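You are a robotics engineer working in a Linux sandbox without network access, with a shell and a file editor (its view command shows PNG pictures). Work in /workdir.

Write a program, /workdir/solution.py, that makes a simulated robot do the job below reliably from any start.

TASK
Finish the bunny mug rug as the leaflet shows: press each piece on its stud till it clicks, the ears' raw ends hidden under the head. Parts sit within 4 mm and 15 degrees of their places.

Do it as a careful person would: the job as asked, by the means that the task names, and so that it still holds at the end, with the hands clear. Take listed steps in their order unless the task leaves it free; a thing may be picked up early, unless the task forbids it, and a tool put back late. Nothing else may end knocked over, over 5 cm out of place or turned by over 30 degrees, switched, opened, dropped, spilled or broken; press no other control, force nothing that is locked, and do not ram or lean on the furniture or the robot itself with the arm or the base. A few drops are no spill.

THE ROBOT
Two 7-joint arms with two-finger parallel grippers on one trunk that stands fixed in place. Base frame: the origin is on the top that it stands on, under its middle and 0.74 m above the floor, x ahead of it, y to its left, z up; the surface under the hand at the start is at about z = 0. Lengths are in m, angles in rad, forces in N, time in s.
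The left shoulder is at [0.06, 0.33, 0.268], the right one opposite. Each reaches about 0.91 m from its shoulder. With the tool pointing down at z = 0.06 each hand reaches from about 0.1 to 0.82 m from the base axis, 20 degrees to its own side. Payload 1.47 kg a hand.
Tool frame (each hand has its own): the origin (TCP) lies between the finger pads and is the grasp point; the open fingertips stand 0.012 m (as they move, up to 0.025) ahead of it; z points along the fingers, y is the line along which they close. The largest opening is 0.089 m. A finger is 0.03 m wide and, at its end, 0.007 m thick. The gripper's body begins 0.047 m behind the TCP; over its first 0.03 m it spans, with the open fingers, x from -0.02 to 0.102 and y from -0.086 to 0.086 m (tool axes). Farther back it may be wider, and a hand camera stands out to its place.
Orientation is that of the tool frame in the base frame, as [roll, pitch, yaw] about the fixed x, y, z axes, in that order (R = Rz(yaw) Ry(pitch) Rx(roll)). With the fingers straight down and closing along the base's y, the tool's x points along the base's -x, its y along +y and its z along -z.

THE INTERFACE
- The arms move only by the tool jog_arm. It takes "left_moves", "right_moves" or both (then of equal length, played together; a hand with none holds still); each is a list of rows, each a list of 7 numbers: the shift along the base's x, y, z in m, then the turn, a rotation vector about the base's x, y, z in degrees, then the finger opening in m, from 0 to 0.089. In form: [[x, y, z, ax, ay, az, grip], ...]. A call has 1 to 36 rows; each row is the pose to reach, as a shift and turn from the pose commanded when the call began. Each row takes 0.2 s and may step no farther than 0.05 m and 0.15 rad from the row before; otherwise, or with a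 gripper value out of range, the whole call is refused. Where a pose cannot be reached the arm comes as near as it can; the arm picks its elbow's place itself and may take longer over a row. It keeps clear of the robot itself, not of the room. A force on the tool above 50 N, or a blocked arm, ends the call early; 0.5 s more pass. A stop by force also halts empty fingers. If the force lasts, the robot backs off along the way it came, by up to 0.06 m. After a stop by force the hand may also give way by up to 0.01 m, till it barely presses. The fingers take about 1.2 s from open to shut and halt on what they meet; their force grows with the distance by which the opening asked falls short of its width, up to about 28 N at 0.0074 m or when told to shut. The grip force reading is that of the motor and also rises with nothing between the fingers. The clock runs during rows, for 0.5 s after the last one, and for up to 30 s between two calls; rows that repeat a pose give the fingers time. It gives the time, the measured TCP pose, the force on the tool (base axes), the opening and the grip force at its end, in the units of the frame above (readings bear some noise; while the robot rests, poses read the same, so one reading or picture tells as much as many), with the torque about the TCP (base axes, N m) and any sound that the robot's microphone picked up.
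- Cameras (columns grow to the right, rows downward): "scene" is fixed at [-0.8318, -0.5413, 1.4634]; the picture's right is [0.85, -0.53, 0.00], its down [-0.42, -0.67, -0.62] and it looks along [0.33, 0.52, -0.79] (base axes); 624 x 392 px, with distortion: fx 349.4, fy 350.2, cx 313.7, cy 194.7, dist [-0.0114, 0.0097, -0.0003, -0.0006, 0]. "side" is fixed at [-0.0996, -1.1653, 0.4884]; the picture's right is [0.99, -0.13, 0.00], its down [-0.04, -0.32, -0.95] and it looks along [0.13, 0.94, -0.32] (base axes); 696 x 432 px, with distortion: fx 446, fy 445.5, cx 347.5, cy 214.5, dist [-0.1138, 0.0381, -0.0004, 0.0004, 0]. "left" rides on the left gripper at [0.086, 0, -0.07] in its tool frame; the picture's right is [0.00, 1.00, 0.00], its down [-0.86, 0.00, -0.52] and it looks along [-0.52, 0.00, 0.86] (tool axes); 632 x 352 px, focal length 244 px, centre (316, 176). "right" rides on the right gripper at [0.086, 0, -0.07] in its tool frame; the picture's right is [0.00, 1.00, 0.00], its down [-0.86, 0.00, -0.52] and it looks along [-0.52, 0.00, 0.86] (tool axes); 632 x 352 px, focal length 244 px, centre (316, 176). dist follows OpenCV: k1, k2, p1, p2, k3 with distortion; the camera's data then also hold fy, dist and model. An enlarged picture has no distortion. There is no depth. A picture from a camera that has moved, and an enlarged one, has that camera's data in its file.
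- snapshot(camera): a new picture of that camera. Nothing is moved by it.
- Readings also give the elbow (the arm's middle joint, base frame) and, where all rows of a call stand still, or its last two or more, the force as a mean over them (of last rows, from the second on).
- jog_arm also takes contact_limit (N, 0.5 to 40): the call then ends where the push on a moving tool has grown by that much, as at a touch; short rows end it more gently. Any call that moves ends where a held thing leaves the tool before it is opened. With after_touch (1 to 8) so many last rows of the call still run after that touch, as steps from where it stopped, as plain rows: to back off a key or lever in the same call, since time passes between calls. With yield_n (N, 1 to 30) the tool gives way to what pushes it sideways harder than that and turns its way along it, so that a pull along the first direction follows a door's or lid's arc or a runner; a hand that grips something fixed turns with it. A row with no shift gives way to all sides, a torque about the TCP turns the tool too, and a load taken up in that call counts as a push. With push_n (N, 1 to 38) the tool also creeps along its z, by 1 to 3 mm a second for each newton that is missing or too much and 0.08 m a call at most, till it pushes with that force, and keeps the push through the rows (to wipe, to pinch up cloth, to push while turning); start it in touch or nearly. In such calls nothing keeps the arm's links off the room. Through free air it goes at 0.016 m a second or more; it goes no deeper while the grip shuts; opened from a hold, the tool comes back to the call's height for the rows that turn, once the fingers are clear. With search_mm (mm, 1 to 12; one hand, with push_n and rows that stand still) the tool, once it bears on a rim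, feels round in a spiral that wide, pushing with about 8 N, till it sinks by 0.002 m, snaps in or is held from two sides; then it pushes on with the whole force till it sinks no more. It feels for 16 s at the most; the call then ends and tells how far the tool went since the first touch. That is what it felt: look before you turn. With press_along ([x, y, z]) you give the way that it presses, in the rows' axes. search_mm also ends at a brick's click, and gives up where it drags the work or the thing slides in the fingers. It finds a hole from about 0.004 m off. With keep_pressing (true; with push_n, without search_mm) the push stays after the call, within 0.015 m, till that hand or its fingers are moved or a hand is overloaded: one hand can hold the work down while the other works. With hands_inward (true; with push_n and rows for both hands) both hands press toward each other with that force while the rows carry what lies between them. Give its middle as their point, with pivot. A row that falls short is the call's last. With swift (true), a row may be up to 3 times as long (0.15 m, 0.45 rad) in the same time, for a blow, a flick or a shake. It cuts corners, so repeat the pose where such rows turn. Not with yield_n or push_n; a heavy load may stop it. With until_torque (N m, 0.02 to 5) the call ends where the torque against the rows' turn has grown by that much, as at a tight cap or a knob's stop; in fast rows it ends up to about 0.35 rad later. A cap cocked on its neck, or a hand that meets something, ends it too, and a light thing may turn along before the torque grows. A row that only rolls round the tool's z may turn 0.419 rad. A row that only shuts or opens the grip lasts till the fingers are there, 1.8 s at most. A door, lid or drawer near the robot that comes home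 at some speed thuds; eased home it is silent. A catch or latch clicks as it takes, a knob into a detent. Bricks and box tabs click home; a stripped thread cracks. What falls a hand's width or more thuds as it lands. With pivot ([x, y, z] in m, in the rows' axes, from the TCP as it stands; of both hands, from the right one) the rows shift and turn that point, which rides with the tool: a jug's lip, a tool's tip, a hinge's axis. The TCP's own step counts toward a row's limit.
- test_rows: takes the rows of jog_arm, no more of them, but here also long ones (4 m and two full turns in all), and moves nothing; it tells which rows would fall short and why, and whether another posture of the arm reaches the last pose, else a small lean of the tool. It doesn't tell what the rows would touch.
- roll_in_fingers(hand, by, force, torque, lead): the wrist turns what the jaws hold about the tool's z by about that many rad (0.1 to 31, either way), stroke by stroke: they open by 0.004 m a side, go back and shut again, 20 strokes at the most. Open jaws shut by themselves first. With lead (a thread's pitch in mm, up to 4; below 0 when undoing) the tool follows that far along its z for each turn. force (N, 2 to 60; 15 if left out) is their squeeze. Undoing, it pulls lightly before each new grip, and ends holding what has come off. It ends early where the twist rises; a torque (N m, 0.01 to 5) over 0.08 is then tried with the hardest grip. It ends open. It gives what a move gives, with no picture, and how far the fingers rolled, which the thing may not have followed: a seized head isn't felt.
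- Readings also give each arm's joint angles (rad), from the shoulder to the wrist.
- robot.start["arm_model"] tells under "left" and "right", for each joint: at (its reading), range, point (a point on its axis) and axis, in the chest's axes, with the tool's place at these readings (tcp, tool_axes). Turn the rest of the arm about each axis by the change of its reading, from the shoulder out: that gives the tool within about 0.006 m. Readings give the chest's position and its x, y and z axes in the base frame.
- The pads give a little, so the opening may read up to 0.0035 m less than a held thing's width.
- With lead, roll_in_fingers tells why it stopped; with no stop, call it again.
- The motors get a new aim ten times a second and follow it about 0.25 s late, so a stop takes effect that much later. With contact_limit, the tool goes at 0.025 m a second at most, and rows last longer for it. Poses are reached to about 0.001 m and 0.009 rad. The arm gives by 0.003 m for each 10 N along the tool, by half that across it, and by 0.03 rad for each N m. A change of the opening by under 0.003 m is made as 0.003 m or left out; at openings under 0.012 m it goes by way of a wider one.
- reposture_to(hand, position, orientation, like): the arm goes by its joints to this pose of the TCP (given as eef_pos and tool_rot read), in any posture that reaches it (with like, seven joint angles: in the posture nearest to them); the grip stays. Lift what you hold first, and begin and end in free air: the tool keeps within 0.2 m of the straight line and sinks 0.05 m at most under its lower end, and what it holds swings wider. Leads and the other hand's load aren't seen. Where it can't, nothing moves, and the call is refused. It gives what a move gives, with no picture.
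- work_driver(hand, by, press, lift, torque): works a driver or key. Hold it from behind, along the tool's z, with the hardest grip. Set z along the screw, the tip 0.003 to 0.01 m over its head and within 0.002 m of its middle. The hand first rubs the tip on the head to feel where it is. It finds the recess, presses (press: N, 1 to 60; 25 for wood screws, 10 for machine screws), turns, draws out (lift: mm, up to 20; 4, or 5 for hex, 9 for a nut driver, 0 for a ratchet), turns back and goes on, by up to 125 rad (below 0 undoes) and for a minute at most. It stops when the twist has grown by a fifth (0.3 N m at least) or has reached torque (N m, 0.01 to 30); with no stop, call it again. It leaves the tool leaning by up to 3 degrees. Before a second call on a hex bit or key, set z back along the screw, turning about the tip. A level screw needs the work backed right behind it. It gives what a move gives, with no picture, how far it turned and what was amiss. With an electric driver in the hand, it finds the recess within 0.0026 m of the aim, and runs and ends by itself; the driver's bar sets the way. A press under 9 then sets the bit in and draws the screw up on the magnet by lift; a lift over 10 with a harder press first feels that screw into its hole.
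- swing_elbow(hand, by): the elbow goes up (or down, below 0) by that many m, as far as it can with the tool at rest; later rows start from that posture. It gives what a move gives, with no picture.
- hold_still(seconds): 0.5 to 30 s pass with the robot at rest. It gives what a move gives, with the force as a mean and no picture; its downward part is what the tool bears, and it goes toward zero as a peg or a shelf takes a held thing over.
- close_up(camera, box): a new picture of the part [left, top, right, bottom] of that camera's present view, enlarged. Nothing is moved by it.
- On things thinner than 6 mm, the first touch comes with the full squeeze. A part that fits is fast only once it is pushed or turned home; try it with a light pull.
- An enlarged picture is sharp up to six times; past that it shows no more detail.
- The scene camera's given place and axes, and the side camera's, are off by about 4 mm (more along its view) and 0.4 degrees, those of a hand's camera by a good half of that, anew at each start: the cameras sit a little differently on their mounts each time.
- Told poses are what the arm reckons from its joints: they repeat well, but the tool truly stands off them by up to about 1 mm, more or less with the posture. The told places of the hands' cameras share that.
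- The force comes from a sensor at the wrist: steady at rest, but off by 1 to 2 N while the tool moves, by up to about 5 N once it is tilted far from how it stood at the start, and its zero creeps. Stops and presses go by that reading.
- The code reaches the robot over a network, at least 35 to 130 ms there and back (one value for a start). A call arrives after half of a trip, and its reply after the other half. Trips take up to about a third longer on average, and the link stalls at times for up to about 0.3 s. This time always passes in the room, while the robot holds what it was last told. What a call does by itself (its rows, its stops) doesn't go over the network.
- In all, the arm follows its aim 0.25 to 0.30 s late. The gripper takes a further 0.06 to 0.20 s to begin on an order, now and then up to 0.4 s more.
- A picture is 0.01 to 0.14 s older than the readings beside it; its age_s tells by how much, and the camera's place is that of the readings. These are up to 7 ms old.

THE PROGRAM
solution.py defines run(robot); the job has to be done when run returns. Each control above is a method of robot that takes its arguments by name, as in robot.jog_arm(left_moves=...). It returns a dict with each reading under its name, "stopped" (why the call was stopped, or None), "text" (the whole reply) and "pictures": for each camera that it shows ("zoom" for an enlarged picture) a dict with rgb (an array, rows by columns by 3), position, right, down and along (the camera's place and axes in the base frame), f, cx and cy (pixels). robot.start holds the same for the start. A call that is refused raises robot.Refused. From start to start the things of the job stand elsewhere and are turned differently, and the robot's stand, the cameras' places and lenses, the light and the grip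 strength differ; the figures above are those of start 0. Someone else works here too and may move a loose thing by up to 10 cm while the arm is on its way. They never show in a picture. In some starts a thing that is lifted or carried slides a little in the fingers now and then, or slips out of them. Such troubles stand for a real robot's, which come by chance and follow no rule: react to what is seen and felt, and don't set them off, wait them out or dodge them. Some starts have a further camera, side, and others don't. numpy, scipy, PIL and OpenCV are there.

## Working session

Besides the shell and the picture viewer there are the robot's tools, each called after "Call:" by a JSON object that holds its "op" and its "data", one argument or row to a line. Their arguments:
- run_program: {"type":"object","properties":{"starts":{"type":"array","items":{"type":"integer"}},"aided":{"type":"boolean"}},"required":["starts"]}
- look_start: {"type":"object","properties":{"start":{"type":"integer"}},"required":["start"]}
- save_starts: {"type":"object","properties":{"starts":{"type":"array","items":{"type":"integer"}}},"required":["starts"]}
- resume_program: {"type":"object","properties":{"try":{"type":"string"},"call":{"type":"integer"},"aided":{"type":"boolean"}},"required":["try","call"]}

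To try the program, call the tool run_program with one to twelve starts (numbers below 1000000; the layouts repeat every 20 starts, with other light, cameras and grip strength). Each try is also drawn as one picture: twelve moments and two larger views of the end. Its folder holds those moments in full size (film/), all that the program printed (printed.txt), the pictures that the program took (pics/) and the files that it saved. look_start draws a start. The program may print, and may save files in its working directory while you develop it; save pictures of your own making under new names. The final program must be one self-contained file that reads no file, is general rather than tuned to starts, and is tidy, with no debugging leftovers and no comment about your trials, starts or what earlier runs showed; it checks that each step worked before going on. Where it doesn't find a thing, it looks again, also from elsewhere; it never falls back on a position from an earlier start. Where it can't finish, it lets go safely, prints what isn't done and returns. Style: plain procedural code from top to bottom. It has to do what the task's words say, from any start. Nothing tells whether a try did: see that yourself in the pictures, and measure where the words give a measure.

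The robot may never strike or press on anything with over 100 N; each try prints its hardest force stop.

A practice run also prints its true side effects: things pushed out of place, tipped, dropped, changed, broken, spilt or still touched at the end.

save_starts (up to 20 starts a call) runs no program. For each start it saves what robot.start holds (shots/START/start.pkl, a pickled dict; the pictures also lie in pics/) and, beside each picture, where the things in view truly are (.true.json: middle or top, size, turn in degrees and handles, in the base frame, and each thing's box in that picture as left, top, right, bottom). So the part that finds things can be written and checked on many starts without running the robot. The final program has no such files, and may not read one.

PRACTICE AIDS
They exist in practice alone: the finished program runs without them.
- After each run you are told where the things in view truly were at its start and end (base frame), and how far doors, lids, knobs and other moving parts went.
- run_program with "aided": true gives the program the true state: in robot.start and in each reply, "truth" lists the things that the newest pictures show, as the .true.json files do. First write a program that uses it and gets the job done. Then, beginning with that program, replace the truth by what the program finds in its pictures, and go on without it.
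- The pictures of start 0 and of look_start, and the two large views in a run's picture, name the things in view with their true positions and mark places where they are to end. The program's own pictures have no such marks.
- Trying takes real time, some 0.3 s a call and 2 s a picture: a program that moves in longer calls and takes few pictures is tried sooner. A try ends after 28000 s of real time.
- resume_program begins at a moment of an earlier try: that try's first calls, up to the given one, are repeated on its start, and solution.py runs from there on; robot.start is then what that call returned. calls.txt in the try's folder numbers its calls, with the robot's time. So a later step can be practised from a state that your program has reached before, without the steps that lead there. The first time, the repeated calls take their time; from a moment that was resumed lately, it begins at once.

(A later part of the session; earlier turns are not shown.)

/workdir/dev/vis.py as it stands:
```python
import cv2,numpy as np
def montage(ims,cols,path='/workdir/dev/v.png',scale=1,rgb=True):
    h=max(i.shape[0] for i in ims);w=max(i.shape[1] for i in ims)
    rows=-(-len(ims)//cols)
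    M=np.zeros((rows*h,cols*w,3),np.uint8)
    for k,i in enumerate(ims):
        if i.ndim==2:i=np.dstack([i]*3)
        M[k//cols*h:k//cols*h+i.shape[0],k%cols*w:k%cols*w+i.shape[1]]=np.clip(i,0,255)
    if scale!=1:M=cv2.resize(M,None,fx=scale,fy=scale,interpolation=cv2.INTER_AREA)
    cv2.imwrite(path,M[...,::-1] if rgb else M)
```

```bash
cd /workdir && cat src/find.py src/plan.py
```

```text
# ---------------------------------------------------------------- finding things

def plan_view(views, frame, corner, size):
    """The tones in the plane of a pose, each cell from the view that stands nearest to it."""
    cells = np.stack(np.meshgrid(*(np.arange(count) for count in np.ceil(size / CELL)), indexing="ij"), -1)
    level = placed(frame, np.pad(1000 * (corner + CELL * cells).reshape(-1, 2), ((0, 0), (0, 1)))).reshape(*cells.shape[:2], 3)
    plan, nearest = np.full(level.shape, np.nan, np.float32), np.full(level.shape[:2], np.inf)
    for view in views:
        pixels = project(view, level)
        mat = view["tones"][(view["tones"][..., 0] < -0.35) & (np.abs(view["tones"][..., 1]) < 0.25)]
        cast = np.median(mat, axis=0) - COLOURS["mat"][:3] if len(mat) > 20000 else 0.0
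        distance = np.linalg.norm(level - view["eye"], axis=-1)
        better = (sample(cv2.dilate(view["fingers"], np.ones((13, 13))), pixels) == 0) & (distance < nearest)
        plan[better], nearest[better] = sample(view["tones"], pixels)[better] - cast, distance[better]
    return plan


def likeness(plan, colour):
    """How well each cell has that colour, from 0 to 1; a little for cells that are out of sight."""
    *usual, hue_spread, light_spread = COLOURS[colour]
    distance = np.linalg.norm((plan - usual) / [hue_spread, hue_spread, light_spread], axis=-1)
    return np.nan_to_num(np.exp(-0.5 * distance ** 2), nan=0.25).astype(np.float32)


def stencils(shape):
    """A drawing as a mask of cells for each of its colours; under None, the ground round it."""
    half = int((np.linalg.norm(shape["outline"], axis=1).max() + 8) / (1000 * CELL))

    def filled(outline):
        corners = np.round(16 * (4 * (outline[:, ::-1] / (1000 * CELL) + half) + 1.5)).astype(np.int32)
        return cv2.fillPoly(np.zeros((8 * half + 4,) * 2, np.uint8), [corners], 1, shift=4)

    inside = filled(shape["outline"])
    depth = (cv2.distanceTransform(inside, cv2.DIST_L2, 5) - cv2.distanceTransform(1 - inside, cv2.DIST_L2, 5)) * 250 * CELL
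    parts = {None: (depth < -3) & (depth > -7), shape["colour"]: (depth > 0) & (depth < shape.get("border", np.inf))}
    if "fill" in shape:
        parts[shape["fill"]] = depth > shape["border"]
    for colour, _, outline in shape["marks"]:
        mark = filled(outline) > 0
        parts = {other: part & ~mark for other, part in parts.items()}
        parts[colour] = parts.get(colour, False) | mark
    return {colour: cv2.resize(part.astype(np.float32), (2 * half + 1,) * 2, interpolation=cv2.INTER_AREA) for colour, part in parts.items()}


def candidates(plan, corner, kind, count):
    """The places (x, y, yaw) at which a drawing's colours match the plan view best, each with its score."""
    shape = SHAPES[kind]
    parts = stencils(shape)
    maps = {colour: likeness(plan, colour) for colour in parts if colour}
    maps[None] = np.max([likeness(plan, colour) for colour in {"mat", "table", "tan", "cream"} - {shape["colour"]}], axis=0)
    half = len(parts[None]) // 2
    best, best_yaw = np.zeros(plan.shape[:2]), np.zeros(plan.shape[:2])
    for yaw in np.linspace(0, 360, min(4 * (half // 2 + 3), 144) if shape["marks"] else 1, endpoint=False):
        score = np.ones(plan.shape[:2], np.float32)
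        for colour, part in parts.items():
            turned = cv2.warpAffine(part, cv2.getRotationMatrix2D((half, half), yaw, 1), part.shape)
            score *= np.maximum(cv2.filter2D(maps[colour], -1, turned / turned.sum(), borderType=cv2.BORDER_CONSTANT), 0)
        best_yaw[score > best], best = yaw, np.maximum(best, score)
    found = []
    for _ in range(count):
        cell = np.unravel_index(np.argmax(best), best.shape)
        x, y, yaw = *(corner + CELL * np.array(cell)), np.radians(best_yaw[cell])
        found.append((best[cell] ** (1 / len(parts)), np.array([x, y, yaw])))
        covered = [np.round((outline_of(kind, flat_pose(x, y, 0, yaw)) - corner)[:, ::-1] / CELL).astype(np.int32)]
        cv2.polylines(cv2.fillPoly(best, covered, 0), covered, True, 0, 12)
    return found


def span_of(kind):
    return np.ptp(SHAPES[kind]["outline"], axis=0).max() / 1000 + 0.04


def confirm(view, kind, guess, doubt):
    """The pose of a thing that is within a few mm of the guess, or None. doubt is for z, pitch, roll and the stretches."""
    doubt = np.array([0.003, 0.003, doubt[0], 0.06 * bool(SHAPES[kind]["marks"]), *doubt[1:]])
    pose, match, _ = max((fit([view], SHAPES[kind], guess, doubt, np.geomspace(reach, 0.6, count))
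                          for reach, count in ((1.5, 3), (3, 4), (6, 5))), key=lambda result: result[1])
    return pose if match > 0.35 else None


def look_at(job, hand, kind, guess):
    return look(job, hand, guess[:3] + [0, 0, 0.008], span_of(kind))


def locate(view, kind, guess, doubt):
    """Searches for a piece round where it is thought to be; gives its pose, or None."""
    corner = np.full(2, -span_of(kind) / 2 - 0.01)
    (score, (x, y, yaw)), = candidates(plan_view([view], guess + 0.01 * np.eye(8)[2], corner, -2 * corner), corner, kind, 1)
    symmetry = SHAPES[kind].get("symmetry", 1)
    rough = np.array([*placed(guess, 1000 * np.array([x, y, 0])), guess[3] + wrap(yaw * symmetry) / symmetry, *guess[4:]])
    return confirm(view, kind, rough, doubt) if score > 0.25 else None


def outline_of(kind, pose):
    return placed(pose, np.pad(rim(SHAPES[kind]["outline"], 3)[0], ((0, 0), (0, 1))))[:, :2]


def depth_in(outline, point):
    """How far a point lies inside an outline; below 0 outside it."""
    return cv2.pointPolygonTest((outline * 1000).astype(np.float32), (1000 * float(point[0]), 1000 * float(point[1])), True) / 1000


def top_of(kind, pose):
    return pose[2] + SHAPES[kind]["profile"][-1][0] / 1000


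def flat_pose(x, y, z, yaw):
    return np.array([x, y, z, yaw, 0, 0, 0, 0], float)


def seat_on(base, step):
    """The pose that a step's piece is to have on a base with this pose."""
    return flat_pose(*placed(base, np.array(step["stud"]) - [SHAPES[step["kind"]]["socket"], 0, 0]), base[3])


def base_of(job, step):
    return job["rug"] if step["on"] == "rug" else seat(job, next(other for other in STEPS if other["kind"] == step["on"]))


def seat(job, step):
    return seat_on(base_of(job, step), step)


def assembly(job):
    return [("rug", job["rug"])] + [(step["kind"], seat(job, step)) for step in job["done"]]


def lying_at(job, x, y, yaw):
    """The pose of a loose piece that lies there on the table, the mat or the work."""
    heights = [top_of(kind, pose) for kind, pose in assembly(job) if depth_in(outline_of(kind, pose), (x, y)) > 0]
    return flat_pose(x, y, max(heights + [MAT_TOP if depth_in(job["mat"], (x, y)) > 0 else 0.0]), yaw)


def survey(job):
    """Looks the table over from above, from other places each time, and lists the mat, the rug and the loose pieces."""
    views, again = [], job["surveys"]
    job["surveys"] += 1
    for hand in sorted(SIDE, key=lambda hand: hand != job["hand"]):
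        call_up(job, hand)
        job["grip"][hand] = WIDEST
        axes = upright(SIDE[hand] * (-1) ** again * np.pi / 2, 0.35)
        for y in SIDE[hand] * np.array([0.11, 0.33, 0.55]) - 0.05 + 0.05 * (again % 3 - 1) * bool(again):
            eye = np.array([0.36, y, 0.32]) + 0.03 * heading(yaw_and_lean(axes)[0])
            travel(job, hand, eye - axes @ CAMERA_AT, axes)
            views.append(look(job, hand, eye + 0.32 * axes @ CAMERA_AXES @ [0, -0.19, 1], 0.34))
    corner, size = FIELD
    mat = cv2.morphologyEx((likeness(plan_view(views, flat_pose(0, 0, MAT_TOP, 0), corner, size), "mat") > 0.4).astype(np.uint8), cv2.MORPH_OPEN, np.ones((7, 7)))
    if mat.sum() * CELL ** 2 < 0.05:
        return
    job["mat"] = corner + CELL * cv2.boxPoints(cv2.minAreaRect(np.argwhere(mat).astype(np.float32)))
    job["leaflet"] = job["mat"][:, 0].max() + 0.01
    plan = plan_view(views, flat_pose(0, 0, 0.012, 0), corner, size)
    plan[int((job["leaflet"] + 0.03 - corner[0]) / CELL):] = np.nan
    (score, (x, y, yaw)), = candidates(plan, corner, "rug", 1)
    if score < 0.35:
        return
    job["rug"] = fit(views, SHAPES["rug"], flat_pose(x, y, MAT_TOP, yaw), np.array([0.005, 0.005, 0, 0.03, 0, 0, 0, 0]), (6, 4, 2))[0]
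    job["loose"] = []
    for kind in {step["kind"] for step in STEPS if step not in job["done"]}:
        taken = [pose[:2] for other, pose in assembly(job) if other == kind]
        wanted = sum(step["kind"] == kind for step in STEPS) - len(taken)
        found = [place for score, place in candidates(plan, corner, kind, 6) if score > 0.4
                 and all(np.hypot(*(place[:2] - spot)) > 0.02 for spot in taken)]
        found.sort(key=lambda place: sum(other == kind and np.hypot(*(place[:2] - spot)) < 0.015 for other, spot in job["mistaken"]))
        job["loose"] += [dict(kind=kind, pose=lying_at(job, *place)) for place in found[:wanted]]
    job["known"] = True


def calibrate(job, hand):
    """Finds how a hand's camera sits on its mount, from four sides of the rug."""
    views, middle = [], at_height(job["rug"], 0.009)
    for yaw, lean in ((SIDE[hand] * np.pi / 2, 0.3), (np.pi, 0.0), (-SIDE[hand] * np.pi / 2, 0.3), (0.0, 0.0)):
        axes = upright(yaw, lean)
        travel(job, hand, middle + [0, 0, 0.19] - (0.08 - 0.2 * lean) * heading(yaw) - axes @ CAMERA_AT, axes)
        views.append(look(job, hand, middle, 0.24))
    rug, match, mount = fit(views, SHAPES["rug"], job["rug"], np.array([0.005, 0.005, 0.0002, 0.02, 0, 0, 0, 0]),
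                            (6, 3, 1.5, 0.8, 0.8), np.repeat([0.003, 0.005], 3))
    if match > 0.45:
        job["rug"], job["mount"][hand] = rug, mount
    return hand in job["mount"]


# ---------------------------------------------------------------- choosing grasps

def room_map(job, piece, height):
    """For each cell of the table, the distance to the nearest thing other than this piece that stands above that height."""
    corner, size = FIELD
    free = np.ones(np.ceil(size / CELL).astype(int), np.uint8)
    for kind, pose in assembly(job) + [(other["kind"], other["pose"]) for other in job["loose"] if other is not piece]:
        if top_of(kind, pose) > height:
            cv2.fillPoly(free, [np.round((outline_of(kind, pose) - corner)[:, ::-1] / CELL).astype(np.int32)], 0)
    return cv2.distanceTransform(free, cv2.DIST_L2, 5) * CELL


def room_at(room, points):
    cells = np.clip(np.round((points[..., :2] - FIELD[0]) / CELL).astype(int), 0, np.array(room.shape) - 1)
    return room[cells[..., 0], cells[..., 1]]


def strain(job, hand, position, axes, opening):
    """Grows as a tool pose nears the limits of the arm, the robot's own posts or the leaflet; endless beyond them."""
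    distance, _, wrist = posture(job, hand, position, yaw_and_lean(axes)[0])
    body = position + np.array([(x, side * y, -0.047) for side in (-1, 0, 1) for x, y in ((-0.02, 0.042 + opening / 2), (0.11, 0.04))]) @ axes.T
    margins = np.array([0.68 - distance, (2.7 - abs(wrist)) / 10,
                        np.hypot(*((position - 0.25 * axes[:, 2])[:2] - job["foot"][hand])) - 0.185,
                        min(np.hypot(*(body[:, :2] - post).T).min() for post in (*job["foot"].values(), (0, 0))) - 0.10,
                        min(np.hypot(*(position[:2] - foot)) for other, foot in job["foot"].items() if other != hand) - 0.18,
                        job["leaflet"] - 0.012 - (body[:, 0] - 0.72 * body[:, 2]).max()])
    return np.exp(-margins / 0.03).sum() if margins.min() > 0 else np.inf


def grasp_at(hand, kind, pose, grip, turn, lift, lean=0.0):
    """The grasp of a piece at a point of its drawing; leaning fingers take it near their lower corner."""
    across = heading(turn + np.pi / 2)[:2]
    outline = rim(SHAPES[kind]["outline"], 1)[0] - grip
    between = outline[np.abs(outline @ heading(turn)[:2]) < 15] @ across
    width = np.ptp(between) / 1000
    point = placed(pose, np.append(grip + across * (between.max() + between.min()) / 2, 0))
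    axes = upright(pose[3] + turn, lean)
    position = at_height(point, pose[2] + lift) - axes @ [-0.012 * np.sign(lean), 0, tip_reach(width - 0.003)]
    return dict(hand=hand, pose=pose, position=position, axes=axes, width=width, opening=width + 0.010,
                hover=at_height(position + (pose[:3] - point) / 2, pose[2] + HOVER))


def grasp_cost(job, grasp):
    hand, axes = grasp["hand"], grasp["axes"]
    turn = np.linalg.norm(shift_to(job, hand, grasp["position"], axes)[3:])
    failures = sum(other["hand"] == hand and np.linalg.norm(other["position"] - grasp["position"]) < 0.02
                   and np.trace(other["axes"].T @ axes) > 2.95 for other in job["failed"])
    return (max(strain(job, hand, grasp[spot], axes, grasp["opening"]) for spot in ("position", "hover"))
            + 0.3 * (hand != job["hand"] or turn > 10) + 0.2 * (hand != job["hand"]) + 5 * failures)


def finger_room(room, grasp):
    tips = np.array([(x, side * (grasp["opening"] / 2 + out), tip_reach(grasp["opening"]))
                     for x in np.linspace(-0.015, 0.015, 7) for side in (-1, 1) for out in (0, 0.007)])
    return room_at(room, grasp["position"] + tips @ grasp["axes"].T)


def fitting_grasp(job, step, pose, room):
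    """The best grasp with which a piece can go straight onto its stud, if it lies flat and there is one."""
    kind, options = step["kind"], []
    if pose[2] != MAT_TOP or depth_in(job["mat"], pose) < 0.008 or room_at(room, outline_of(kind, pose)).min() == 0:
        return None
    symmetry = SHAPES[kind].get("symmetry", 1)
    for hand, flip in product(SIDE, (0, np.pi)):
        end = grasp_at(hand, kind, seat(job, step), step["grip"], step["turn"] + flip, step["lift"])
        end_cost = strain(job, hand, end["position"], end["axes"], end["opening"]) + 0.25 * (kind == "ear" and flip > 0)
        for spin in np.arange(symmetry) * 2 * np.pi / symmetry:
            grasp = grasp_at(hand, kind, flat_pose(*pose[:2], MAT_TOP, pose[3] + spin), step["grip"], step["turn"] + flip, step["lift"])
            if finger_room(room, grasp).min() > 0.002:
                options.append((grasp_cost(job, grasp) + end_cost, grasp))
    cost, grasp = min(options, key=lambda option: option[0], default=(np.inf, None))
    return dict(grasp, fits=True) if cost < 5 else None


def any_grasp(job, step, piece, room):
    """The best grasp for moving a piece to a handier place."""
    kind, pose, options = piece["kind"], flat_pose(*piece["pose"][:4]), []
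    outline = SHAPES[kind]["outline"]
    reach = max(outline[:, 0].max() - 11, 0) // 24
    holds = [((along, 0), turn, 0.018) for along in 24 * np.arange(-reach, reach + 1) for turn in np.radians(np.arange(0, 360, 15))]
    holds += [(step["grip"], step["turn"] + flip, WIDEST) for flip in (0, np.pi)]
    higher, tall = room_map(job, piece, pose[2] + 0.013), room_map(job, piece, 0.028)
    for (grip, turn, allowed), hand, lean in product(holds, SIDE, (0.0, -0.26, -0.42, 0.35)):
        grasp = grasp_at(hand, kind, pose, grip, turn, 0.003, lean)
        excess = max(grasp["width"] - np.ptp(outline, axis=0).min() / 1000, 0)
        heel = grasp["position"] + np.array([(x, y, -0.047) for x in (0.07, 0.11) for y in (-0.04, 0, 0.04)]) @ grasp["axes"].T
        if excess < allowed and (lean >= 0 or room_at(tall, heel).min() > 0.02):
            crowding = 20 * np.maximum(1 - finger_room(room, grasp) / 0.004, 0).mean() + 25 * (finger_room(higher, grasp).min() < 0.001)
            options.append((grasp_cost(job, grasp) + 60 * excess + 2 * abs(lean) + np.hypot(*grip) / 100 + crowding, grasp))
    cost, grasp = min(options, key=lambda option: option[0])
    return dict(grasp, fits=False) if np.isfinite(cost) else None


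def choose_grasp(job, step, piece):
    room = room_map(job, piece, piece["pose"][2] + 0.002)
    return fitting_grasp(job, step, piece["pose"], room) or any_grasp(job, step, piece, room)


def free_spot(job, step, piece, hand):
    """A tool pose that lays the held piece on free mat near by, if possible so that it can be fitted from there."""
    here, now = tool(job, hand)
    pose, room, lean = carried(job, hand), room_map(job, piece, MAT_TOP), yaw_and_lean(now)[1]
    opening = job["reading"][hand + "_width"] + 0.012
    drop = (now @ [-0.015 * np.sign(lean), 0, tip_reach(opening - 0.012)])[2]
    low, high = job["mat"].min(0) + 0.03, job["mat"].max(0) - 0.03
    spots = np.array(list(product(*(np.arange(low[k], high[k], 0.015) for k in (0, 1)))))
    options = []
    for turn in np.radians(np.arange(-150, 181, 30)):
        clearance = room_at(room, spots[:, None] + outline_of(piece["kind"], flat_pose(0, 0, 0, pose[3] + turn))).min(1)
        cost = np.hypot(*(spots - pose[:2]).T) + 0.02 * abs(turn) + 30 * np.maximum(0.025 - clearance, 0)
        options += [(cost[k], spots[k], turn) for k in np.flatnonzero(clearance > 0.008)]
    reachable = []
    for _, spot, turn in sorted(options, key=lambda option: option[0]):
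        axes = Rotation.from_euler("z", turn).as_matrix() @ now
        position = at_height(np.append(spot, 0) - axes @ now.T @ (pose[:3] - here), MAT_TOP + 0.0005 - drop)
        if strain(job, hand, position, axes, opening) < 0.8:
            reachable.append((position, axes))
            grasp = fitting_grasp(job, step, flat_pose(*spot, MAT_TOP, pose[3] + turn), room)
            if grasp and grasp_cost(job, grasp) < 1.2:
                return position, axes
            if len(reachable) > 300:
                break
    return reachable[0] if reachable else (at_height(here, MAT_TOP - drop), now)
```

```bash
cd /workdir && cat src/work.py; cat dev/tail.py; cat odd
```

```text
# ---------------------------------------------------------------- handling the pieces

def keep_in_hand(job, hand, pose):
    here, axes = tool(job, hand)
    job["hold"] = (pose[:3] - here) @ axes, axes.T @ Rotation.from_euler("ZYX", pose[3:6]).as_matrix(), pose[6:]


def carried(job, hand):
    here, axes = tool(job, hand)
    offset, turn, stretch = job["hold"]
    return np.concatenate([here + axes @ offset, Rotation.from_matrix(axes @ turn).as_euler("ZYX"), stretch])


def holding(job, hand):
    return job["hold"] is not None and job["reading"][hand + "_width"] > job["grip"][hand] + 0.0005 and job["reading"][hand + "_gripper_force"] > 1.5


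def socket_of(kind, pose):
    return placed(pose, np.array([SHAPES[kind]["socket"], 0, 0]))


def lower(job, hand, position, axes, step, limit):
    """Goes down till the tool touches something or is there."""
    for _ in range(3):
        before = tool(job, hand)[0][2]
        if move(job, hand, (position, axes), step=step, contact_limit=limit) or before - tool(job, hand)[0][2] < 0.001:
            break


def let_go(job, hand, opening):
    set_grip(job, hand, opening)
    job["hold"] = None
    here, axes = tool(job, hand)
    move(job, hand, (here + [0, 0, 0.015], axes), step=0.005)


def approach(job, step, piece):
    """Hovers over a piece and looks at it, till the grasp that suits it best is the one at hand."""
    seen_from = None
    for attempt in range(6):
        grasp = choose_grasp(job, step, piece)
        if grasp is None:
            return None
        hand = grasp["hand"]
        way = shift_to(job, hand, grasp["hover"], grasp["axes"])
        if hand == seen_from and (attempt > 2 or np.linalg.norm(way[:3]) < 0.02 and np.linalg.norm(way[3:]) < 20):
            return grasp
        call_up(job, hand)
        if hand not in job["mount"] and not calibrate(job, hand):
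            return None
        job["grip"][hand] = min(grasp["opening"] + 0.012, WIDEST)
        if not travel(job, hand, grasp["hover"], grasp["axes"], HOVER):
            job["failed"].append(grasp)
            continue
        height_doubt = 0.003 if piece["pose"][2] > MAT_TOP else 0.0003
        pose = locate(look_at(job, hand, piece["kind"], piece["pose"]), piece["kind"], piece["pose"], (height_doubt, 0.08, 0.08, 0, 0))
        if pose is None:
            job["mistaken"].append((piece["kind"], piece["pose"][:2]))
            return None
        piece["pose"], seen_from = lying_at(job, *pose[[0, 1, 3]]), hand
    return None


def pick(job, piece, grasp):
    """Takes a piece up; tells whether it is in the fingers."""
    hand, position, axes = grasp["hand"], grasp["position"], grasp["axes"]
    job["grip"][hand] = min(grasp["opening"], WIDEST)
    move(job, hand, (at_height(position, grasp["hover"][2]), axes), (position + [0, 0, 0.035], axes))
    lower(job, hand, position, axes, 0.004, 4)
    short = shift_to(job, hand, position, axes)[:3]
    if np.hypot(*short[:2]) < 0.003 and -short[2] < (0.002 if grasp["fits"] else 0.01):
        set_grip(job, hand, grasp["width"] - SQUEEZE)
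        squash = min((job["reading"][hand + "_width"] + 0.0005) / grasp["width"] - 1, 0) * SHAPES[piece["kind"]].get("soft", False)
        keep_in_hand(job, hand, np.append(grasp["pose"][:6], squash * (Rotation.from_euler("z", -grasp["pose"][3]).apply(axes[:, 1])[:2]) ** 2))
        if grasp["fits"] and holding(job, hand):
            see_held(job, hand, piece["kind"])
    move(job, hand, (position + [0, 0, 0.015], axes), step=0.005)
    move(job, hand, (at_height(position, max(position[2] + 0.02, CARRY)), axes))
    if not holding(job, hand):
        job["failed"].append(grasp)
    return holding(job, hand)


def see_held(job, hand, kind):
    """Looks at how the piece sits in the fingers; tells whether it has stayed where it last was."""
    give, before = 0.03 * SHAPES[kind].get("soft", False), carried(job, hand)
    pose = confirm(look_at(job, hand, kind, before), kind, before, (0.0003, 0.02, 0.01, give, give))
    if pose is not None:
        keep_in_hand(job, hand, pose)
    return pose is not None and abs((pose[:3] - before[:3]) @ tool(job, hand)[1][:, 0]) < 0.0018


def see_seat(job, hand, step):
    """Looks at what bears a step's stud; gives the pose that the piece is to have, or None."""
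    kind, guess = step["on"], base_of(job, step)
    tilt = 0.001 / span_of(kind)
    base = confirm(look_at(job, hand, kind, guess), kind, guess, (0.001, tilt, tilt, 0, 0))
    if base is None:
        job["known"] = False
        return None
    if kind == "rug":
        job["rug"] = flat_pose(*base[:4])
    return seat_on(base, step)


def over_seat(job, hand, kind, target, dip=0.0):
    """The tool pose that brings the held piece to that pose, socket on stud, with its socket's end tipped down by dip."""
    here, now = tool(job, hand)
    pose = carried(job, hand)
    yaw = yaw_and_lean(now)[0] + wrap(target[3] - pose[3])
    axes = upright(yaw, -dip * np.cos(yaw - target[3]))
    return socket_of(kind, target) - axes @ now.T @ (socket_of(kind, pose) - here), axes


def put_down(job, step, piece, hand):
    """Lays the held piece on a free spot of the mat."""
    position, axes = free_spot(job, step, piece, hand)
    travel(job, hand, position + [0, 0, 0.03], axes, CARRY)
    lower(job, hand, position, axes, 0.003, 3)
    piece["pose"] = lying_at(job, *carried(job, hand)[[0, 1, 3]])
    let_go(job, hand, job["grip"][hand] + SQUEEZE + 0.010)


def set_on_stud(job, step, piece, grasp):
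    """Carries the piece over its stud, lines it up by sight and lets it down; tells whether it got that far."""
    hand, kind = grasp["hand"], step["kind"]
    position, axes = over_seat(job, hand, kind, seat(job, step))
    if not travel(job, hand, at_height(position, CARRY), axes, CARRY):
        job["failed"].append(grasp)
        return False
    for height, dip in ((0.013, 0.0), (0.008, step["dip"])):
        target = see_seat(job, hand, step)
        if target is None or not holding(job, hand) or not see_held(job, hand, kind):
            return False
        position, axes = over_seat(job, hand, kind, target, dip)
        if not move(job, hand, (at_height(position, tool(job, hand)[0][2]), axes), (position + [0, 0, height], axes), step=0.01):
            return False
    floor = target[2] + step["floor"] + tip_reach(job["reading"][hand + "_width"])
    lower(job, hand, at_height(position, max(position[2] - 0.002, floor)), axes, 0.002, 3)
    if tool(job, hand)[0][2] > max(position[2] + 0.0045, floor + 0.002):
        return False
    let_go(job, hand, grasp["width"] + 0.004)
    piece["pose"] = target
    return True


def press(job, hand, position, axes):
    """Pushes down step by step, keeping to the spot, till a click or a firm push; then eases off the way that it came."""
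    clicks, pushed, idle = job["clicks"], np.zeros(6), job["reading"][hand + "_wrist_force"][2]
    while job["clicks"] == clicks and job["reading"][hand + "_wrist_force"][2] - idle < 33 and pushed[2] > -0.03:
        shift = shift_to(job, hand, at_height(position, tool(job, hand)[0][2] - 0.0025), axes)
        pushed += shift
        if jog(job, hand, [shift / 2, shift, shift]):
            break
    jog(job, hand, [-pushed * share for share in (0.25, 0.5, 0.75, 1.0)] + [[0, 0, rise, 0, 0, 0] - pushed for rise in (0.003, 0.01, 0.02)])


def press_home(job, step, piece, hand):
    """Checks that the piece sits on its stud, the right way round, and presses it with the fingertips; tells whether it clicked."""
    kind, clicks, axes = step["kind"], job["clicks"], upright(yaw_and_lean(tool(job, hand)[1])[0])
    job["grip"][hand] = min(job["grip"][hand] + 0.02, WIDEST)
    move(job, hand, (piece["pose"][:3] + [0, 0, 0.075], axes))
    target = see_seat(job, hand, step)
    pose = confirm(look_at(job, hand, kind, piece["pose"]), kind, piece["pose"] + 0.001 * np.eye(8)[2], (0.0005, 0.03, 0.03, 0, 0))
    if target is None or pose is None:
        return False
    piece["pose"] = lying_at(job, *pose[[0, 1, 3]])
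    twist = abs(wrap(pose[3] - target[3]))
    if np.hypot(*(socket_of(kind, pose) - socket_of(kind, target))[:2]) > 0.0025 or twist > (0.05 if kind == "ear" else 0.12):
        return False
    spot = placed(target, np.array([SHAPES[kind]["socket"] + step["press"], 0, 0]))
    position = at_height(spot, top_of(kind, target) + tip_reach(step["spread"]))
    set_grip(job, hand, step["spread"])
    move(job, hand, (at_height(position, tool(job, hand)[0][2]), axes), (position + [0, 0, 0.009], axes))
    lower(job, hand, position - [0, 0, 0.002], axes, 0.002, 3)
    if job["clicks"] == clicks:
        press(job, hand, position, axes)
    return job["clicks"] > clicks


def try_step(job, step):
    """One go at a step: fits its piece, or moves it to where it can be taken better."""
    pieces = [piece for piece in job["loose"] if piece["kind"] == step["kind"]]
    piece = min(pieces, key=lambda piece: np.hypot(*(piece["pose"] - seat(job, step))[:2]), default=None)
    grasp = piece and approach(job, step, piece)
    if not grasp:
        job["known"] = False
        return
    if not pick(job, piece, grasp):
        return
    hand, clicks = grasp["hand"], job["clicks"]
    if grasp["fits"] and set_on_stud(job, step, piece, grasp):
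        if job["clicks"] > clicks or press_home(job, step, piece, hand):
            job["loose"] = [other for other in job["loose"] if other is not piece]
            job["done"].append(step)
        return
    if holding(job, hand):
        put_down(job, step, piece, hand)
    else:
        job["known"] = False


def run(robot):
    job = dict(robot=robot, reading=robot.start, hand="left", grip=dict.fromkeys(SIDE, WIDEST), hold=None, clicks=0, mount={},
               foot={hand: np.array(robot.start["arm_model"][hand]["point"][0][:2]) for hand in SIDE},
               leaflet=0.5, known=False, surveys=0, loose=[], done=[], failed=[], mistaken=[])
    for step in STEPS:
        for _ in range(TRIES):
            job["hold"] = None
            if not job["known"]:
                survey(job)
            if job["known"]:
                try_step(job, step)
            if step in job["done"]:
                break
        else:
            break
    park(job, job["hand"])
    missing = [step["name"] for step in STEPS if step not in job["done"]]
    print("Not done: " + ", ".join(missing) if missing else "Every piece has clicked onto its stud.")


import pickle as _pk, traceback as _tb
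np.set_printoptions(suppress=True,linewidth=220,precision=1)
_L=[];_S=dict(n=0,job=None,pics=[])
def _log(*a): _L.append(f"{_S['n']:3d} "+' '.join(str(x) for x in a))
def _p(p): return 'None' if p is None else np.concatenate([p[:3]*1000,np.degrees(p[3:6]),p[6:]*100])
def _true(kind,near):
    T=[t for t in (_S['job']['reading'].get('truth') or []) if t['name'].endswith(kind)]
    if not T: return ''
    t=min(T,key=lambda t:np.hypot(*(np.array(t['centre'][:2])-near[:2])))
    return f"T({t['centre'][0]*1000:.0f},{t['centre'][1]*1000:.0f},z{t['foot_top_z'][0]*1000:.0f},y{np.degrees(wrap(np.radians(t['yaw']+90))):.0f},t{t['tilt']})"
def _wrap(name,after,before=None):
    f=globals()[name]
    def g(*a,**k):
        if before: before(*a,**k)
        r=f(*a,**k); after(r,*a,**k); return r
    globals()[name]=g
def _st(job,h): r=job['reading']; return f"F{np.array(r[h+'_wrist_force'])} w{r[h+'_width']*1000:.1f} g{r[h+'_gripper_force']}"
_wrap('candidates',lambda r,*a,**k:_S.update(c=r[0][0]))
_S['ms']=[0]
_wrap('fit',lambda r,*a,**k:(_S['ms'].append(r[1]),_S.update(m=int(100*max(_S['ms'][-3:])))))
def _lk(r,job,hand,*a,**k):
    P=job['reading']['pictures']; _S['pics'].append(dict(n=_S['n'],hand=hand,tool=tool(job,hand),w=job['reading'][hand+'_width'],mount=job['mount'].get(hand,np.zeros(6)),truth=job['reading'].get('truth')))
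_wrap('look',_lk)
def _lc(r,view,kind,guess,doubt):
    _S['pics'][-1].update(kind=kind,guess=_S.get('g') if _S.get('g') is not None else guess,doubt=doubt,found=r,coarse=_S.get('g') is not None)
    g=_S['pics'][-1]['guess']
    _log('  locate' if _S.get('g') is not None else '  seat' if doubt[0]==0.001 and r is not None and _S['m']>45 else '  see',kind,'None' if r is None else _p(r-g)[:6],'@',_p(g)[:4].round().astype(int),f"s{_S['c']:.2f} m" if _S.get('g') is not None else 'm',_S['m'],_true(kind,g))
_wrap('confirm',_lc)
def _ld(r,view,kind,guess,doubt):
    if 'kind' not in _S['pics'][-1]:
        _S['pics'][-1].update(kind=kind,guess=guess,doubt=doubt,found=None,coarse=True); _log('  locate',kind,'LOW',f"s{_S['c']:.2f}",_p(guess)[:4],_true(kind,guess))
    _S['g']=None
_wrap('locate',_ld,lambda view,kind,guess,doubt:_S.update(g=guess))
def _cl(r,job,control,**k):
    h=[l for l in r['text'].splitlines() if 'heard' in l]
    if control=='reposture_to' or (h and control!='jog_arm'): _log('   !',control,h,job['reading'][k.get('hand','left')+'_joint angles'])
_wrap('call',_cl)

_wrap('survey',lambda r,job:_log('SURVEY',job['known'],'rug',_p(job['rug'])[:4] if 'rug' in job else '','mat',job['mat'].min(0)*1000,job['mat'].max(0)*1000,' '.join(f"{p['kind']}({p['pose'][0]*1000:.0f},{p['pose'][1]*1000:.0f})" for p in job['loose'])))
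_wrap('calibrate',lambda r,job,hand:_log('cal',hand,r,_p(job['rug'])[:4],job['mount'].get(hand,np.zeros(6))*1000,int(100*_S['ms'][-1])))
_wrap('travel',lambda r,job,hand,p,A,*a:r or _log('TRAVEL FAILED',hand,p*1000,np.degrees(yaw_and_lean(A)),shift_to(job,hand,p,A)*[1000,1000,1000,1,1,1],job['reading'][hand+'_joint angles']))
def _ap(r,job,step,piece):
    if r is None: return _log(' approach None')
    y,l=yaw_and_lean(r['axes']); d,_,w=posture(job,r['hand'],r['position'],y)
    _log(' grasp',r['hand'],'fits' if r['fits'] else 'SHIFT',f"r{d:.3f} wrist{np.degrees(w):.0f} lean{l:.2f} W{r['width']*1000:.1f}")
_wrap('approach',_ap)
_wrap('pick',lambda r,job,piece,g:_log(' pick',r,_st(job,g['hand'])))
_wrap('lower',lambda r,job,hand,p,A,*a:_log('  lower left',-shift_to(job,hand,p,A)[:3]*1000,_st(job,hand)))
_wrap('put_down',lambda r,job,step,piece,hand:_log(' put down',_p(piece['pose'])[:4]))
_wrap('press_home',lambda r,*a:_log(' press_home',r))
_wrap('press',lambda r,job,hand,*a:_log('  press',_S['f']),lambda *a:_S.update(f=[]))
_wrap('try_step',lambda r,job,step:(_log(' ->',step in job['done'],'t',job['reading'].get('time_s')),_save()),lambda job,step:_log('STEP',step['name']))
def _jog(r,job,hand,shifts,**k):
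    _S.setdefault('f',[]).append(round(job['reading'][hand+'_wrist_force'][2]))
    h=[l for l in job['reading']['text'].splitlines() if 'heard' in l]
    if h or (r and 'contact_limit' not in k): _log('   !',r,h)
_wrap('jog',_jog)
_wrap('call_up',lambda *a:0,lambda job,hand:_S.update(job=job))
class _Count:
    def __init__(s,r): s.r=r
    def __getattr__(s,n):
        a=getattr(s.r,n)
        if n in('start','Refused'): return a
        def g(*x,**k): _S['n']+=1; return a(*x,**k)
        return g
def _save():
    open('log.txt','w').write('\n'.join(_L)+'\n'); _pk.dump(_S['pics'],open('looks.pkl','wb'))
_run=run
TRIES=6
def run(robot):
    try: _run(_Count(robot))
    except Exception: _log(_tb.format_exc()); print(_tb.format_exc()[-200:])
    _save(); print('calls',_S['n'],'surveys',_S['job']['surveys'],'steps',sum(' STEP' in l for l in _L))
#!/usr/bin/env python3
# prints only what is unusual in a run's log
import sys,re
for run in sys.argv[1:]:
    print('==',run); step=''
    L=[re.sub(r'\s+',' ',l).strip().replace('[ ','[').replace(' ]',']') for l in open(f'/workdir/runs/{run}/log.txt')]
    prev=''
    for l in L:
        w=l.split()
        if len(w)<2 or not w[0].isdigit(): print(l[:150]); continue
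        k=w[1]; show=False
        if k=='STEP': step=' '.join(w[2:]); continue
        if k=='SURVEY': show=int(w[0])>45; l=' '.join(w[:3])+' '+l.split(']')[-1]
        elif k in('locate','see','seat'):
            m=re.search(r'\bm (\d+)',l); d=re.search(r'\[([^\]]*)\]',l)
            show='None' in l or 'LOW' in l or (m and int(m.group(1))<50) or (k=='see' and max(abs(float(x)) for x in d.group(1).split()[:2])>1.75)
        elif k=='grasp': show='SHIFT' in l
        elif k=='lower': z=float(re.search(r'\[([^\]]*)\]',l).group(1).split()[2]); show=z>5.5
        elif k in('pick','press_home'): show='False' in l
        elif k=='cal': show='False' in l or int(w[-1])<60
        elif k=='press': f=eval(l[l.index('['):]); show=max(f)>27
        elif k=='!': show=not re.search(r"! None \['heard: snap'\]$",l) and not (prev=='lower' and step=='head' or step=='head' and 'left the tool' in l and "w30" in last)
        elif k=='put': show=True
        elif k!='->': show=True
        if k=='lower': last=l
        if show: print(f'[{step}]',l[:150].replace('; the commanded pose is now the measured one',''))
        prev=k
```

```bash
cd /workdir && cat dev/replay.py dev/t25.py dev/show.py dev/ed.py; ls runs | tail -20; ls runs/022_start2 | head; ./lg 022_start2 400 600 | tail -50
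```

```text
exec(open('/workdir/dev/load.py').read())
_S={'c':[0]}
_c,_f=candidates,fit
def candidates(*a,**k): r=_c(*a,**k); _S['c']=r[0]; return r
def fit(*a,**k): 
    r=_f(*a,**k)
    if _S.get('f') is None or r[1]>_S['f'][1]: _S['f']=r
    return r
def relocate(l,doubt=None,guess=None,coarse=None):
    v=viewof(l); _S['f']=None
    if coarse is None: coarse=l.get('coarse',l['doubt'][1]>0.06 or l['doubt'][2]==0.02)
    r=(locate if coarse else confirm)(v,l['kind'],l['guess'] if guess is None else guess,l['doubt'] if doubt is None else doubt)
    return r,_S['c'],_S['f'],v
def truthof(l,p):
    T=[t for t in l['truth'] or [] if t['name'].endswith(l['kind'])]
    return min(T,key=lambda t:np.hypot(*(np.array(t['centre'][:2])-p[:2]))) if T else None
if __name__=='__main__':
  for run in sys.argv[1].split(','):
    for n,l in looks(run).items():
        if l.get('kind') in sys.argv[2].split(','):
            r,c,f,v=relocate(l); t=truthof(l,f[0]); g=tpose(t) if t else f[0]
            print(run[-7:],n,l['kind'],'ok  ' if r is not None else 'NONE',f"z{l['guess'][2]*1000:.0f} s{c[0]:.2f}",'moved',np.round((f[0]-l['guess'])[:3]*1000,1),'vsT',np.round((f[0]-g)[:3]*1000,1),np.round(np.degrees([wrap(f[0][3]-g[3]),*f[0][4:6]]),0),int(f[1]*100),'t',t and t['tilt'])
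exec(open('/workdir/dev/replay.py').read().split("if __name__")[0])
from collections import defaultdict
R=defaultdict(list); t0=time.time(); N=0
for run in sys.argv[1].split(','):
  for n,l in looks(run).items():
    if not l.get('kind'): continue
    d=l['doubt']; coarse=d[1]>0.06
    if l['kind']=='head' and d[0]==0.001 and not coarse: d=(0.001,.008,.008,0,0)
    mode='hover' if coarse else 'hand' if d[2]==0.01 else 'base' if d[0]==0.001 else 'set'
    r,c,f,v=relocate(l,doubt=d,coarse=coarse); N+=1
    if f is None: continue
    t=truthof(l,f[0]); e=(f[0]-tpose(t))[:3]*1000 if t else np.full(3,np.nan)
    if t and t['tilt']>4 or not np.hypot(*e[:2])<3 or f[1]<0.48: print(run,n,l['kind'],mode,int(f[1]*100),e.round(1),t and t['tilt'])
    else: R[l['kind'],mode].append(f[1]*100)
for k in sorted(R): print(k,len(R[k]),np.percentile(R[k],[0,25,50]).round())
print((time.time()-t0)/N)
exec(open('/workdir/dev/replay.py').read().split("if __name__")[0])
ims=[]
for spec in sys.argv[1:]:
    run,ns=spec.split(':'); L=looks(run)
    for n in map(int,ns.split(',')):
        l=L[n]
        if 'kind' not in l: ims.append(l['pic']['rgb']); continue
        r,c,f,v=relocate(l)
        ims.append(overlay(l['pic'],v,SHAPES[l['kind']],f[0],k=1,crop=False))
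        print(run,n,l['kind'],r is not None,c[0],f[1],(f[0]-l['guess'])[:3]*1000,np.degrees(wrap(f[0]-l['guess']))[3:6])
montage(ims,2)
def sub(f,a,b):
    p=f if '/' in f else f'src/{f}.py'
    s=open(p).read(); assert s.count(a)==1,(f,a,s.count(a)); open(p,'w').write(s.replace(a,b))
def func(f,name,text):
    import re
    p=f'src/{f}.py'; s=open(p).read(); a=s.index(f'def {name}(')
    m=re.search(r'\n\n\n(?=\S)|\Z',s[a:]); open(p,'w').write(s[:a]+text.strip('\n')+('\n' if m.group()=='' else '')+s[a+m.start():])
011_start5
011_start7
012_start1
012_start7
013_start0
014_start0
015_start0
016_start0
017_start0
018_start0
019_start0
019_start19
020_start1
020_start19
021_start1
021_start19
022_start2
022_start3
022_start4
022_start5
calls.txt
film
film.png
log.txt
looks.pkl
pics
printed.txt
solution.py
401 pick True F[1.2 0.1 0.8] w19.2 g12.5
405 see carrot [0.6 -0.2 -0.1 -0. -0.6 -0.] @ [417 -92 46 0] m 74 T(418,-89,z46,y-1,t0)
408 see carrot [0.2 0.1 0. 0.1 0.2 -0.1] @ [419 -91 23 0] m 62 T(418,-89,z23,y-1,t1)
411 lower left [0.2 0.1 3.8] F[1.1 -0.2 1.] w19.2 g12.3
416 see carrot [-0.6 0.2 0.3 -0.3 -0.1 -0.] @ [418 -91 11 0] m 78 T(417,-89,z11,y0,t0)
420 lower left [0.3 0.4 3.6] F[1.2 -0.2 1.5] w0.0 g21.7
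424 ! None ['heard: snap']
425 press [6, 11, 15, 18, 1]
425 press_home True
425 -> True t 678.7
425 STEP bow
429 locate bow [-4.1 -3.2 0.1 -2.4 -0.2 -1.3] @ [178 24 0 180] s0.88 m 89 T(174,23,z0,y177,t0)
429 grasp right SHIFT r0.369 wrist16 lean-0.00 W22.2
431 lower left [0.1 -0.4 0.6] F[1.2 -0.1 0.7] w31.8 g0.0
434 pick True F[1.3 -0.1 1.] w23.1 g28.4
439 lower left [0.9 0.1 2.9] F[1. -0.4 1.1] w23.1 g27.5
441 put down [228.2 17.6 3. 178.2]
441 -> False t 706.1
441 STEP bow
445 locate bow [-0.5 -0.1 0.2 0.5 -1.6 0.6] @ [228 18 3 178] s0.89 m 85 T(228,20,z3,y178,t0)
445 grasp right fits r0.385 wrist-66 lean-0.00 W47.4
447 lower left [0. -0.4 -0.2] F[1.2 0. 0.8] w57.0 g0.1
449 see bow [0.6 -1.3 -0. 0.3 0. -0.] @ [228 17 3 -1] m 75 T(228,18,z3,y179,t0)
451 pick True F[1. 0. 0.5] w47.6 g26.2
456 see bow [-0.2 -0.4 -0.1 0. -0.6 -0.] @ [312 -16 45 0] m 85 T(311,-15,z45,y-180,t0)
459 see bow [-0.5 0. 0. 0. 0.4 -0.] @ [313 -17 22 0] m 79 T(313,-15,z23,y-180,t0)
461 lower left [-0.1 -0.5 0.1] F[1. 0.1 0.9] w47.6 g25.9
466 see bow [-0.1 -0.1 0.4 0.3 0.2 -0.3] @ [313 -17 11 0] m 79 T(313,-14,z11,y-180,t0)
470 lower left [0.1 0.4 3.7] F[1.2 -0.1 1.7] w0.0 g23.2
475 ! None ['heard: snap']
476 press [6, 12, 16, 19, 23, 0]
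476 press_home True
476 -> True t 750.6
```

```bash
cd /workdir && cat dev/load.py; cp -r src src_old3; cat runs/022_start2/calls.txt | tail -5 | cut -c1-200; grep -h " cal " runs/02[12]*/log.txt | cut -c1-150
```

```text
import sys,pickle,glob,json,time; sys.path.insert(0,'/workdir/dev')
from vis import *
for f in ('head0','motion','shapes','vision','find','plan','work'): exec(open(f'/workdir/src/{f}.py').read())
np.set_printoptions(suppress=True,linewidth=200,precision=2)
def overlay(pic,view,shape,pose,k=2,reach=0.8,crop=True):
    im=cv2.resize(pic['rgb'],None,fx=k,fy=k,interpolation=cv2.INTER_CUBIC).copy()
    P=project(view,placed(pose,edges(shape,pose,view['eye'])[0]))
    t=trace(view,shape,pose,reach)
    for p in P: cv2.circle(im,tuple(int(round(x*16)) for x in np.clip((p+.5)*k-.5,-1e4,1e4)),12,(255,255,0),-1,cv2.LINE_AA,4)
    for p,m in zip(t['pixels'],misses(view,t,pose)):
        if abs(m)>0.3: cv2.circle(im,tuple(int(round(x*16)) for x in (p+.5)*k-.5),16,(255,0,0),-1,cv2.LINE_AA,4)
    if crop:
        a=np.maximum(P.min(0)*k-15,0).astype(int); b=(P.max(0)*k+15).astype(int); im=im[a[1]:b[1],a[0]:b[0]]
    return im
def tpose(t):
    n=t['name'].split()[-1]
    return np.array([*t['centre'][:2],t['foot_top_z'][0],np.radians(t['yaw']+90),0,0,0,0])

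def withmask(pic,here,A,w,mount=np.zeros(6)):
    v=remounted(prepared(pic),mount); v['fingers']=finger_mask(v,here,A,w); return v
def toolof(pic):
    ax=np.array([pic['right'],pic['down'],pic['along']]).T; A=ax@CAMERA_AXES.T
    return np.array(pic['position'])-A@CAMERA_AT,A
from PIL import Image
def looks(run):
    run=f'/workdir/runs/{run}'
    L=pickle.load(open(run+'/looks.pkl','rb')); F=[f for f in sorted(glob.glob(run+'/pics/*.png'),key=lambda f:int(f.split('/')[-1].split('_')[0])) if '/000_' not in f]
    for l,f in zip(L,F):
        p=json.load(open(f[:-4]+'.json')); p['rgb']=np.array(Image.open(f).convert('RGB')); l['pic']=p; l['file']=f
    return {l['n']:l for l in L if 'pic' in l}
def viewof(l,mount=None): return withmask(l['pic'],*l['tool'],l['w'],l['mount'] if mount is None else mount)
476 750.6 s jog_arm
477 755.5 s jog_arm
478 756.6 s swing_elbow
479 757.9 s jog_arm
480 760.5 s jog_arm
 50 cal left True [387.4 -32.    3.7  -0.1] [ 0.4 -1.4 -0.7 -1.8 -4.7  1.6] [99 90]
108 cal right True [385.9 -30.6   3.4   0.3] [-2.1 -0.2 -3.1  3.  -1.3 -4.6] [98 88]
 49 cal left True [388.1  19.9   3.4  -0.1] [-0.  -1.1 -3.6  1.7  1.7  3. ] [96 88]
261 cal right True [385.   16.8   3.4   0.1] [-0.6 -1.9 -3.3  5.2  2.2  0.7] [91 82]
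 46 cal right True [387.  -81.9   3.8   0.3] [ 0.5  1.6  1.9  3.  -0.5 -6.6] 83
254 cal left True [388.  -77.2   4.1  -0.2] [-1.4  0.9 -1.3  4.9 -2.6  5.7] 66
 47 cal right True [386.  -29.7   3.6   0.3] [  0.8   3.4  -3.3   0.4   3.  -12. ] 82
209 cal left True [384.2 -29.7   3.6   0.8] [-1.8 -0.4 -3.2 -0.6  2.7  0.9] 68
 46 cal right True [ 387.9 -180.9    3.9    0.4] [ 0.2 -1.3 -3.  -1.1  1.2 -5.3] 85
217 cal left True [ 388.5 -180.     3.5    0.5] [ 1.5  2.   3.1  2.8 -0.7 -1.8] 78
 44 cal right True [387.2  19.2   3.3   0.4] [ 1.   0.2  1.2  3.9  0.2 -1.3] 91
 96 cal left True [389.6  21.4   3.6   0. ] [-0.8  0.8  4.   2.2 -0.1  3.2] 87
```

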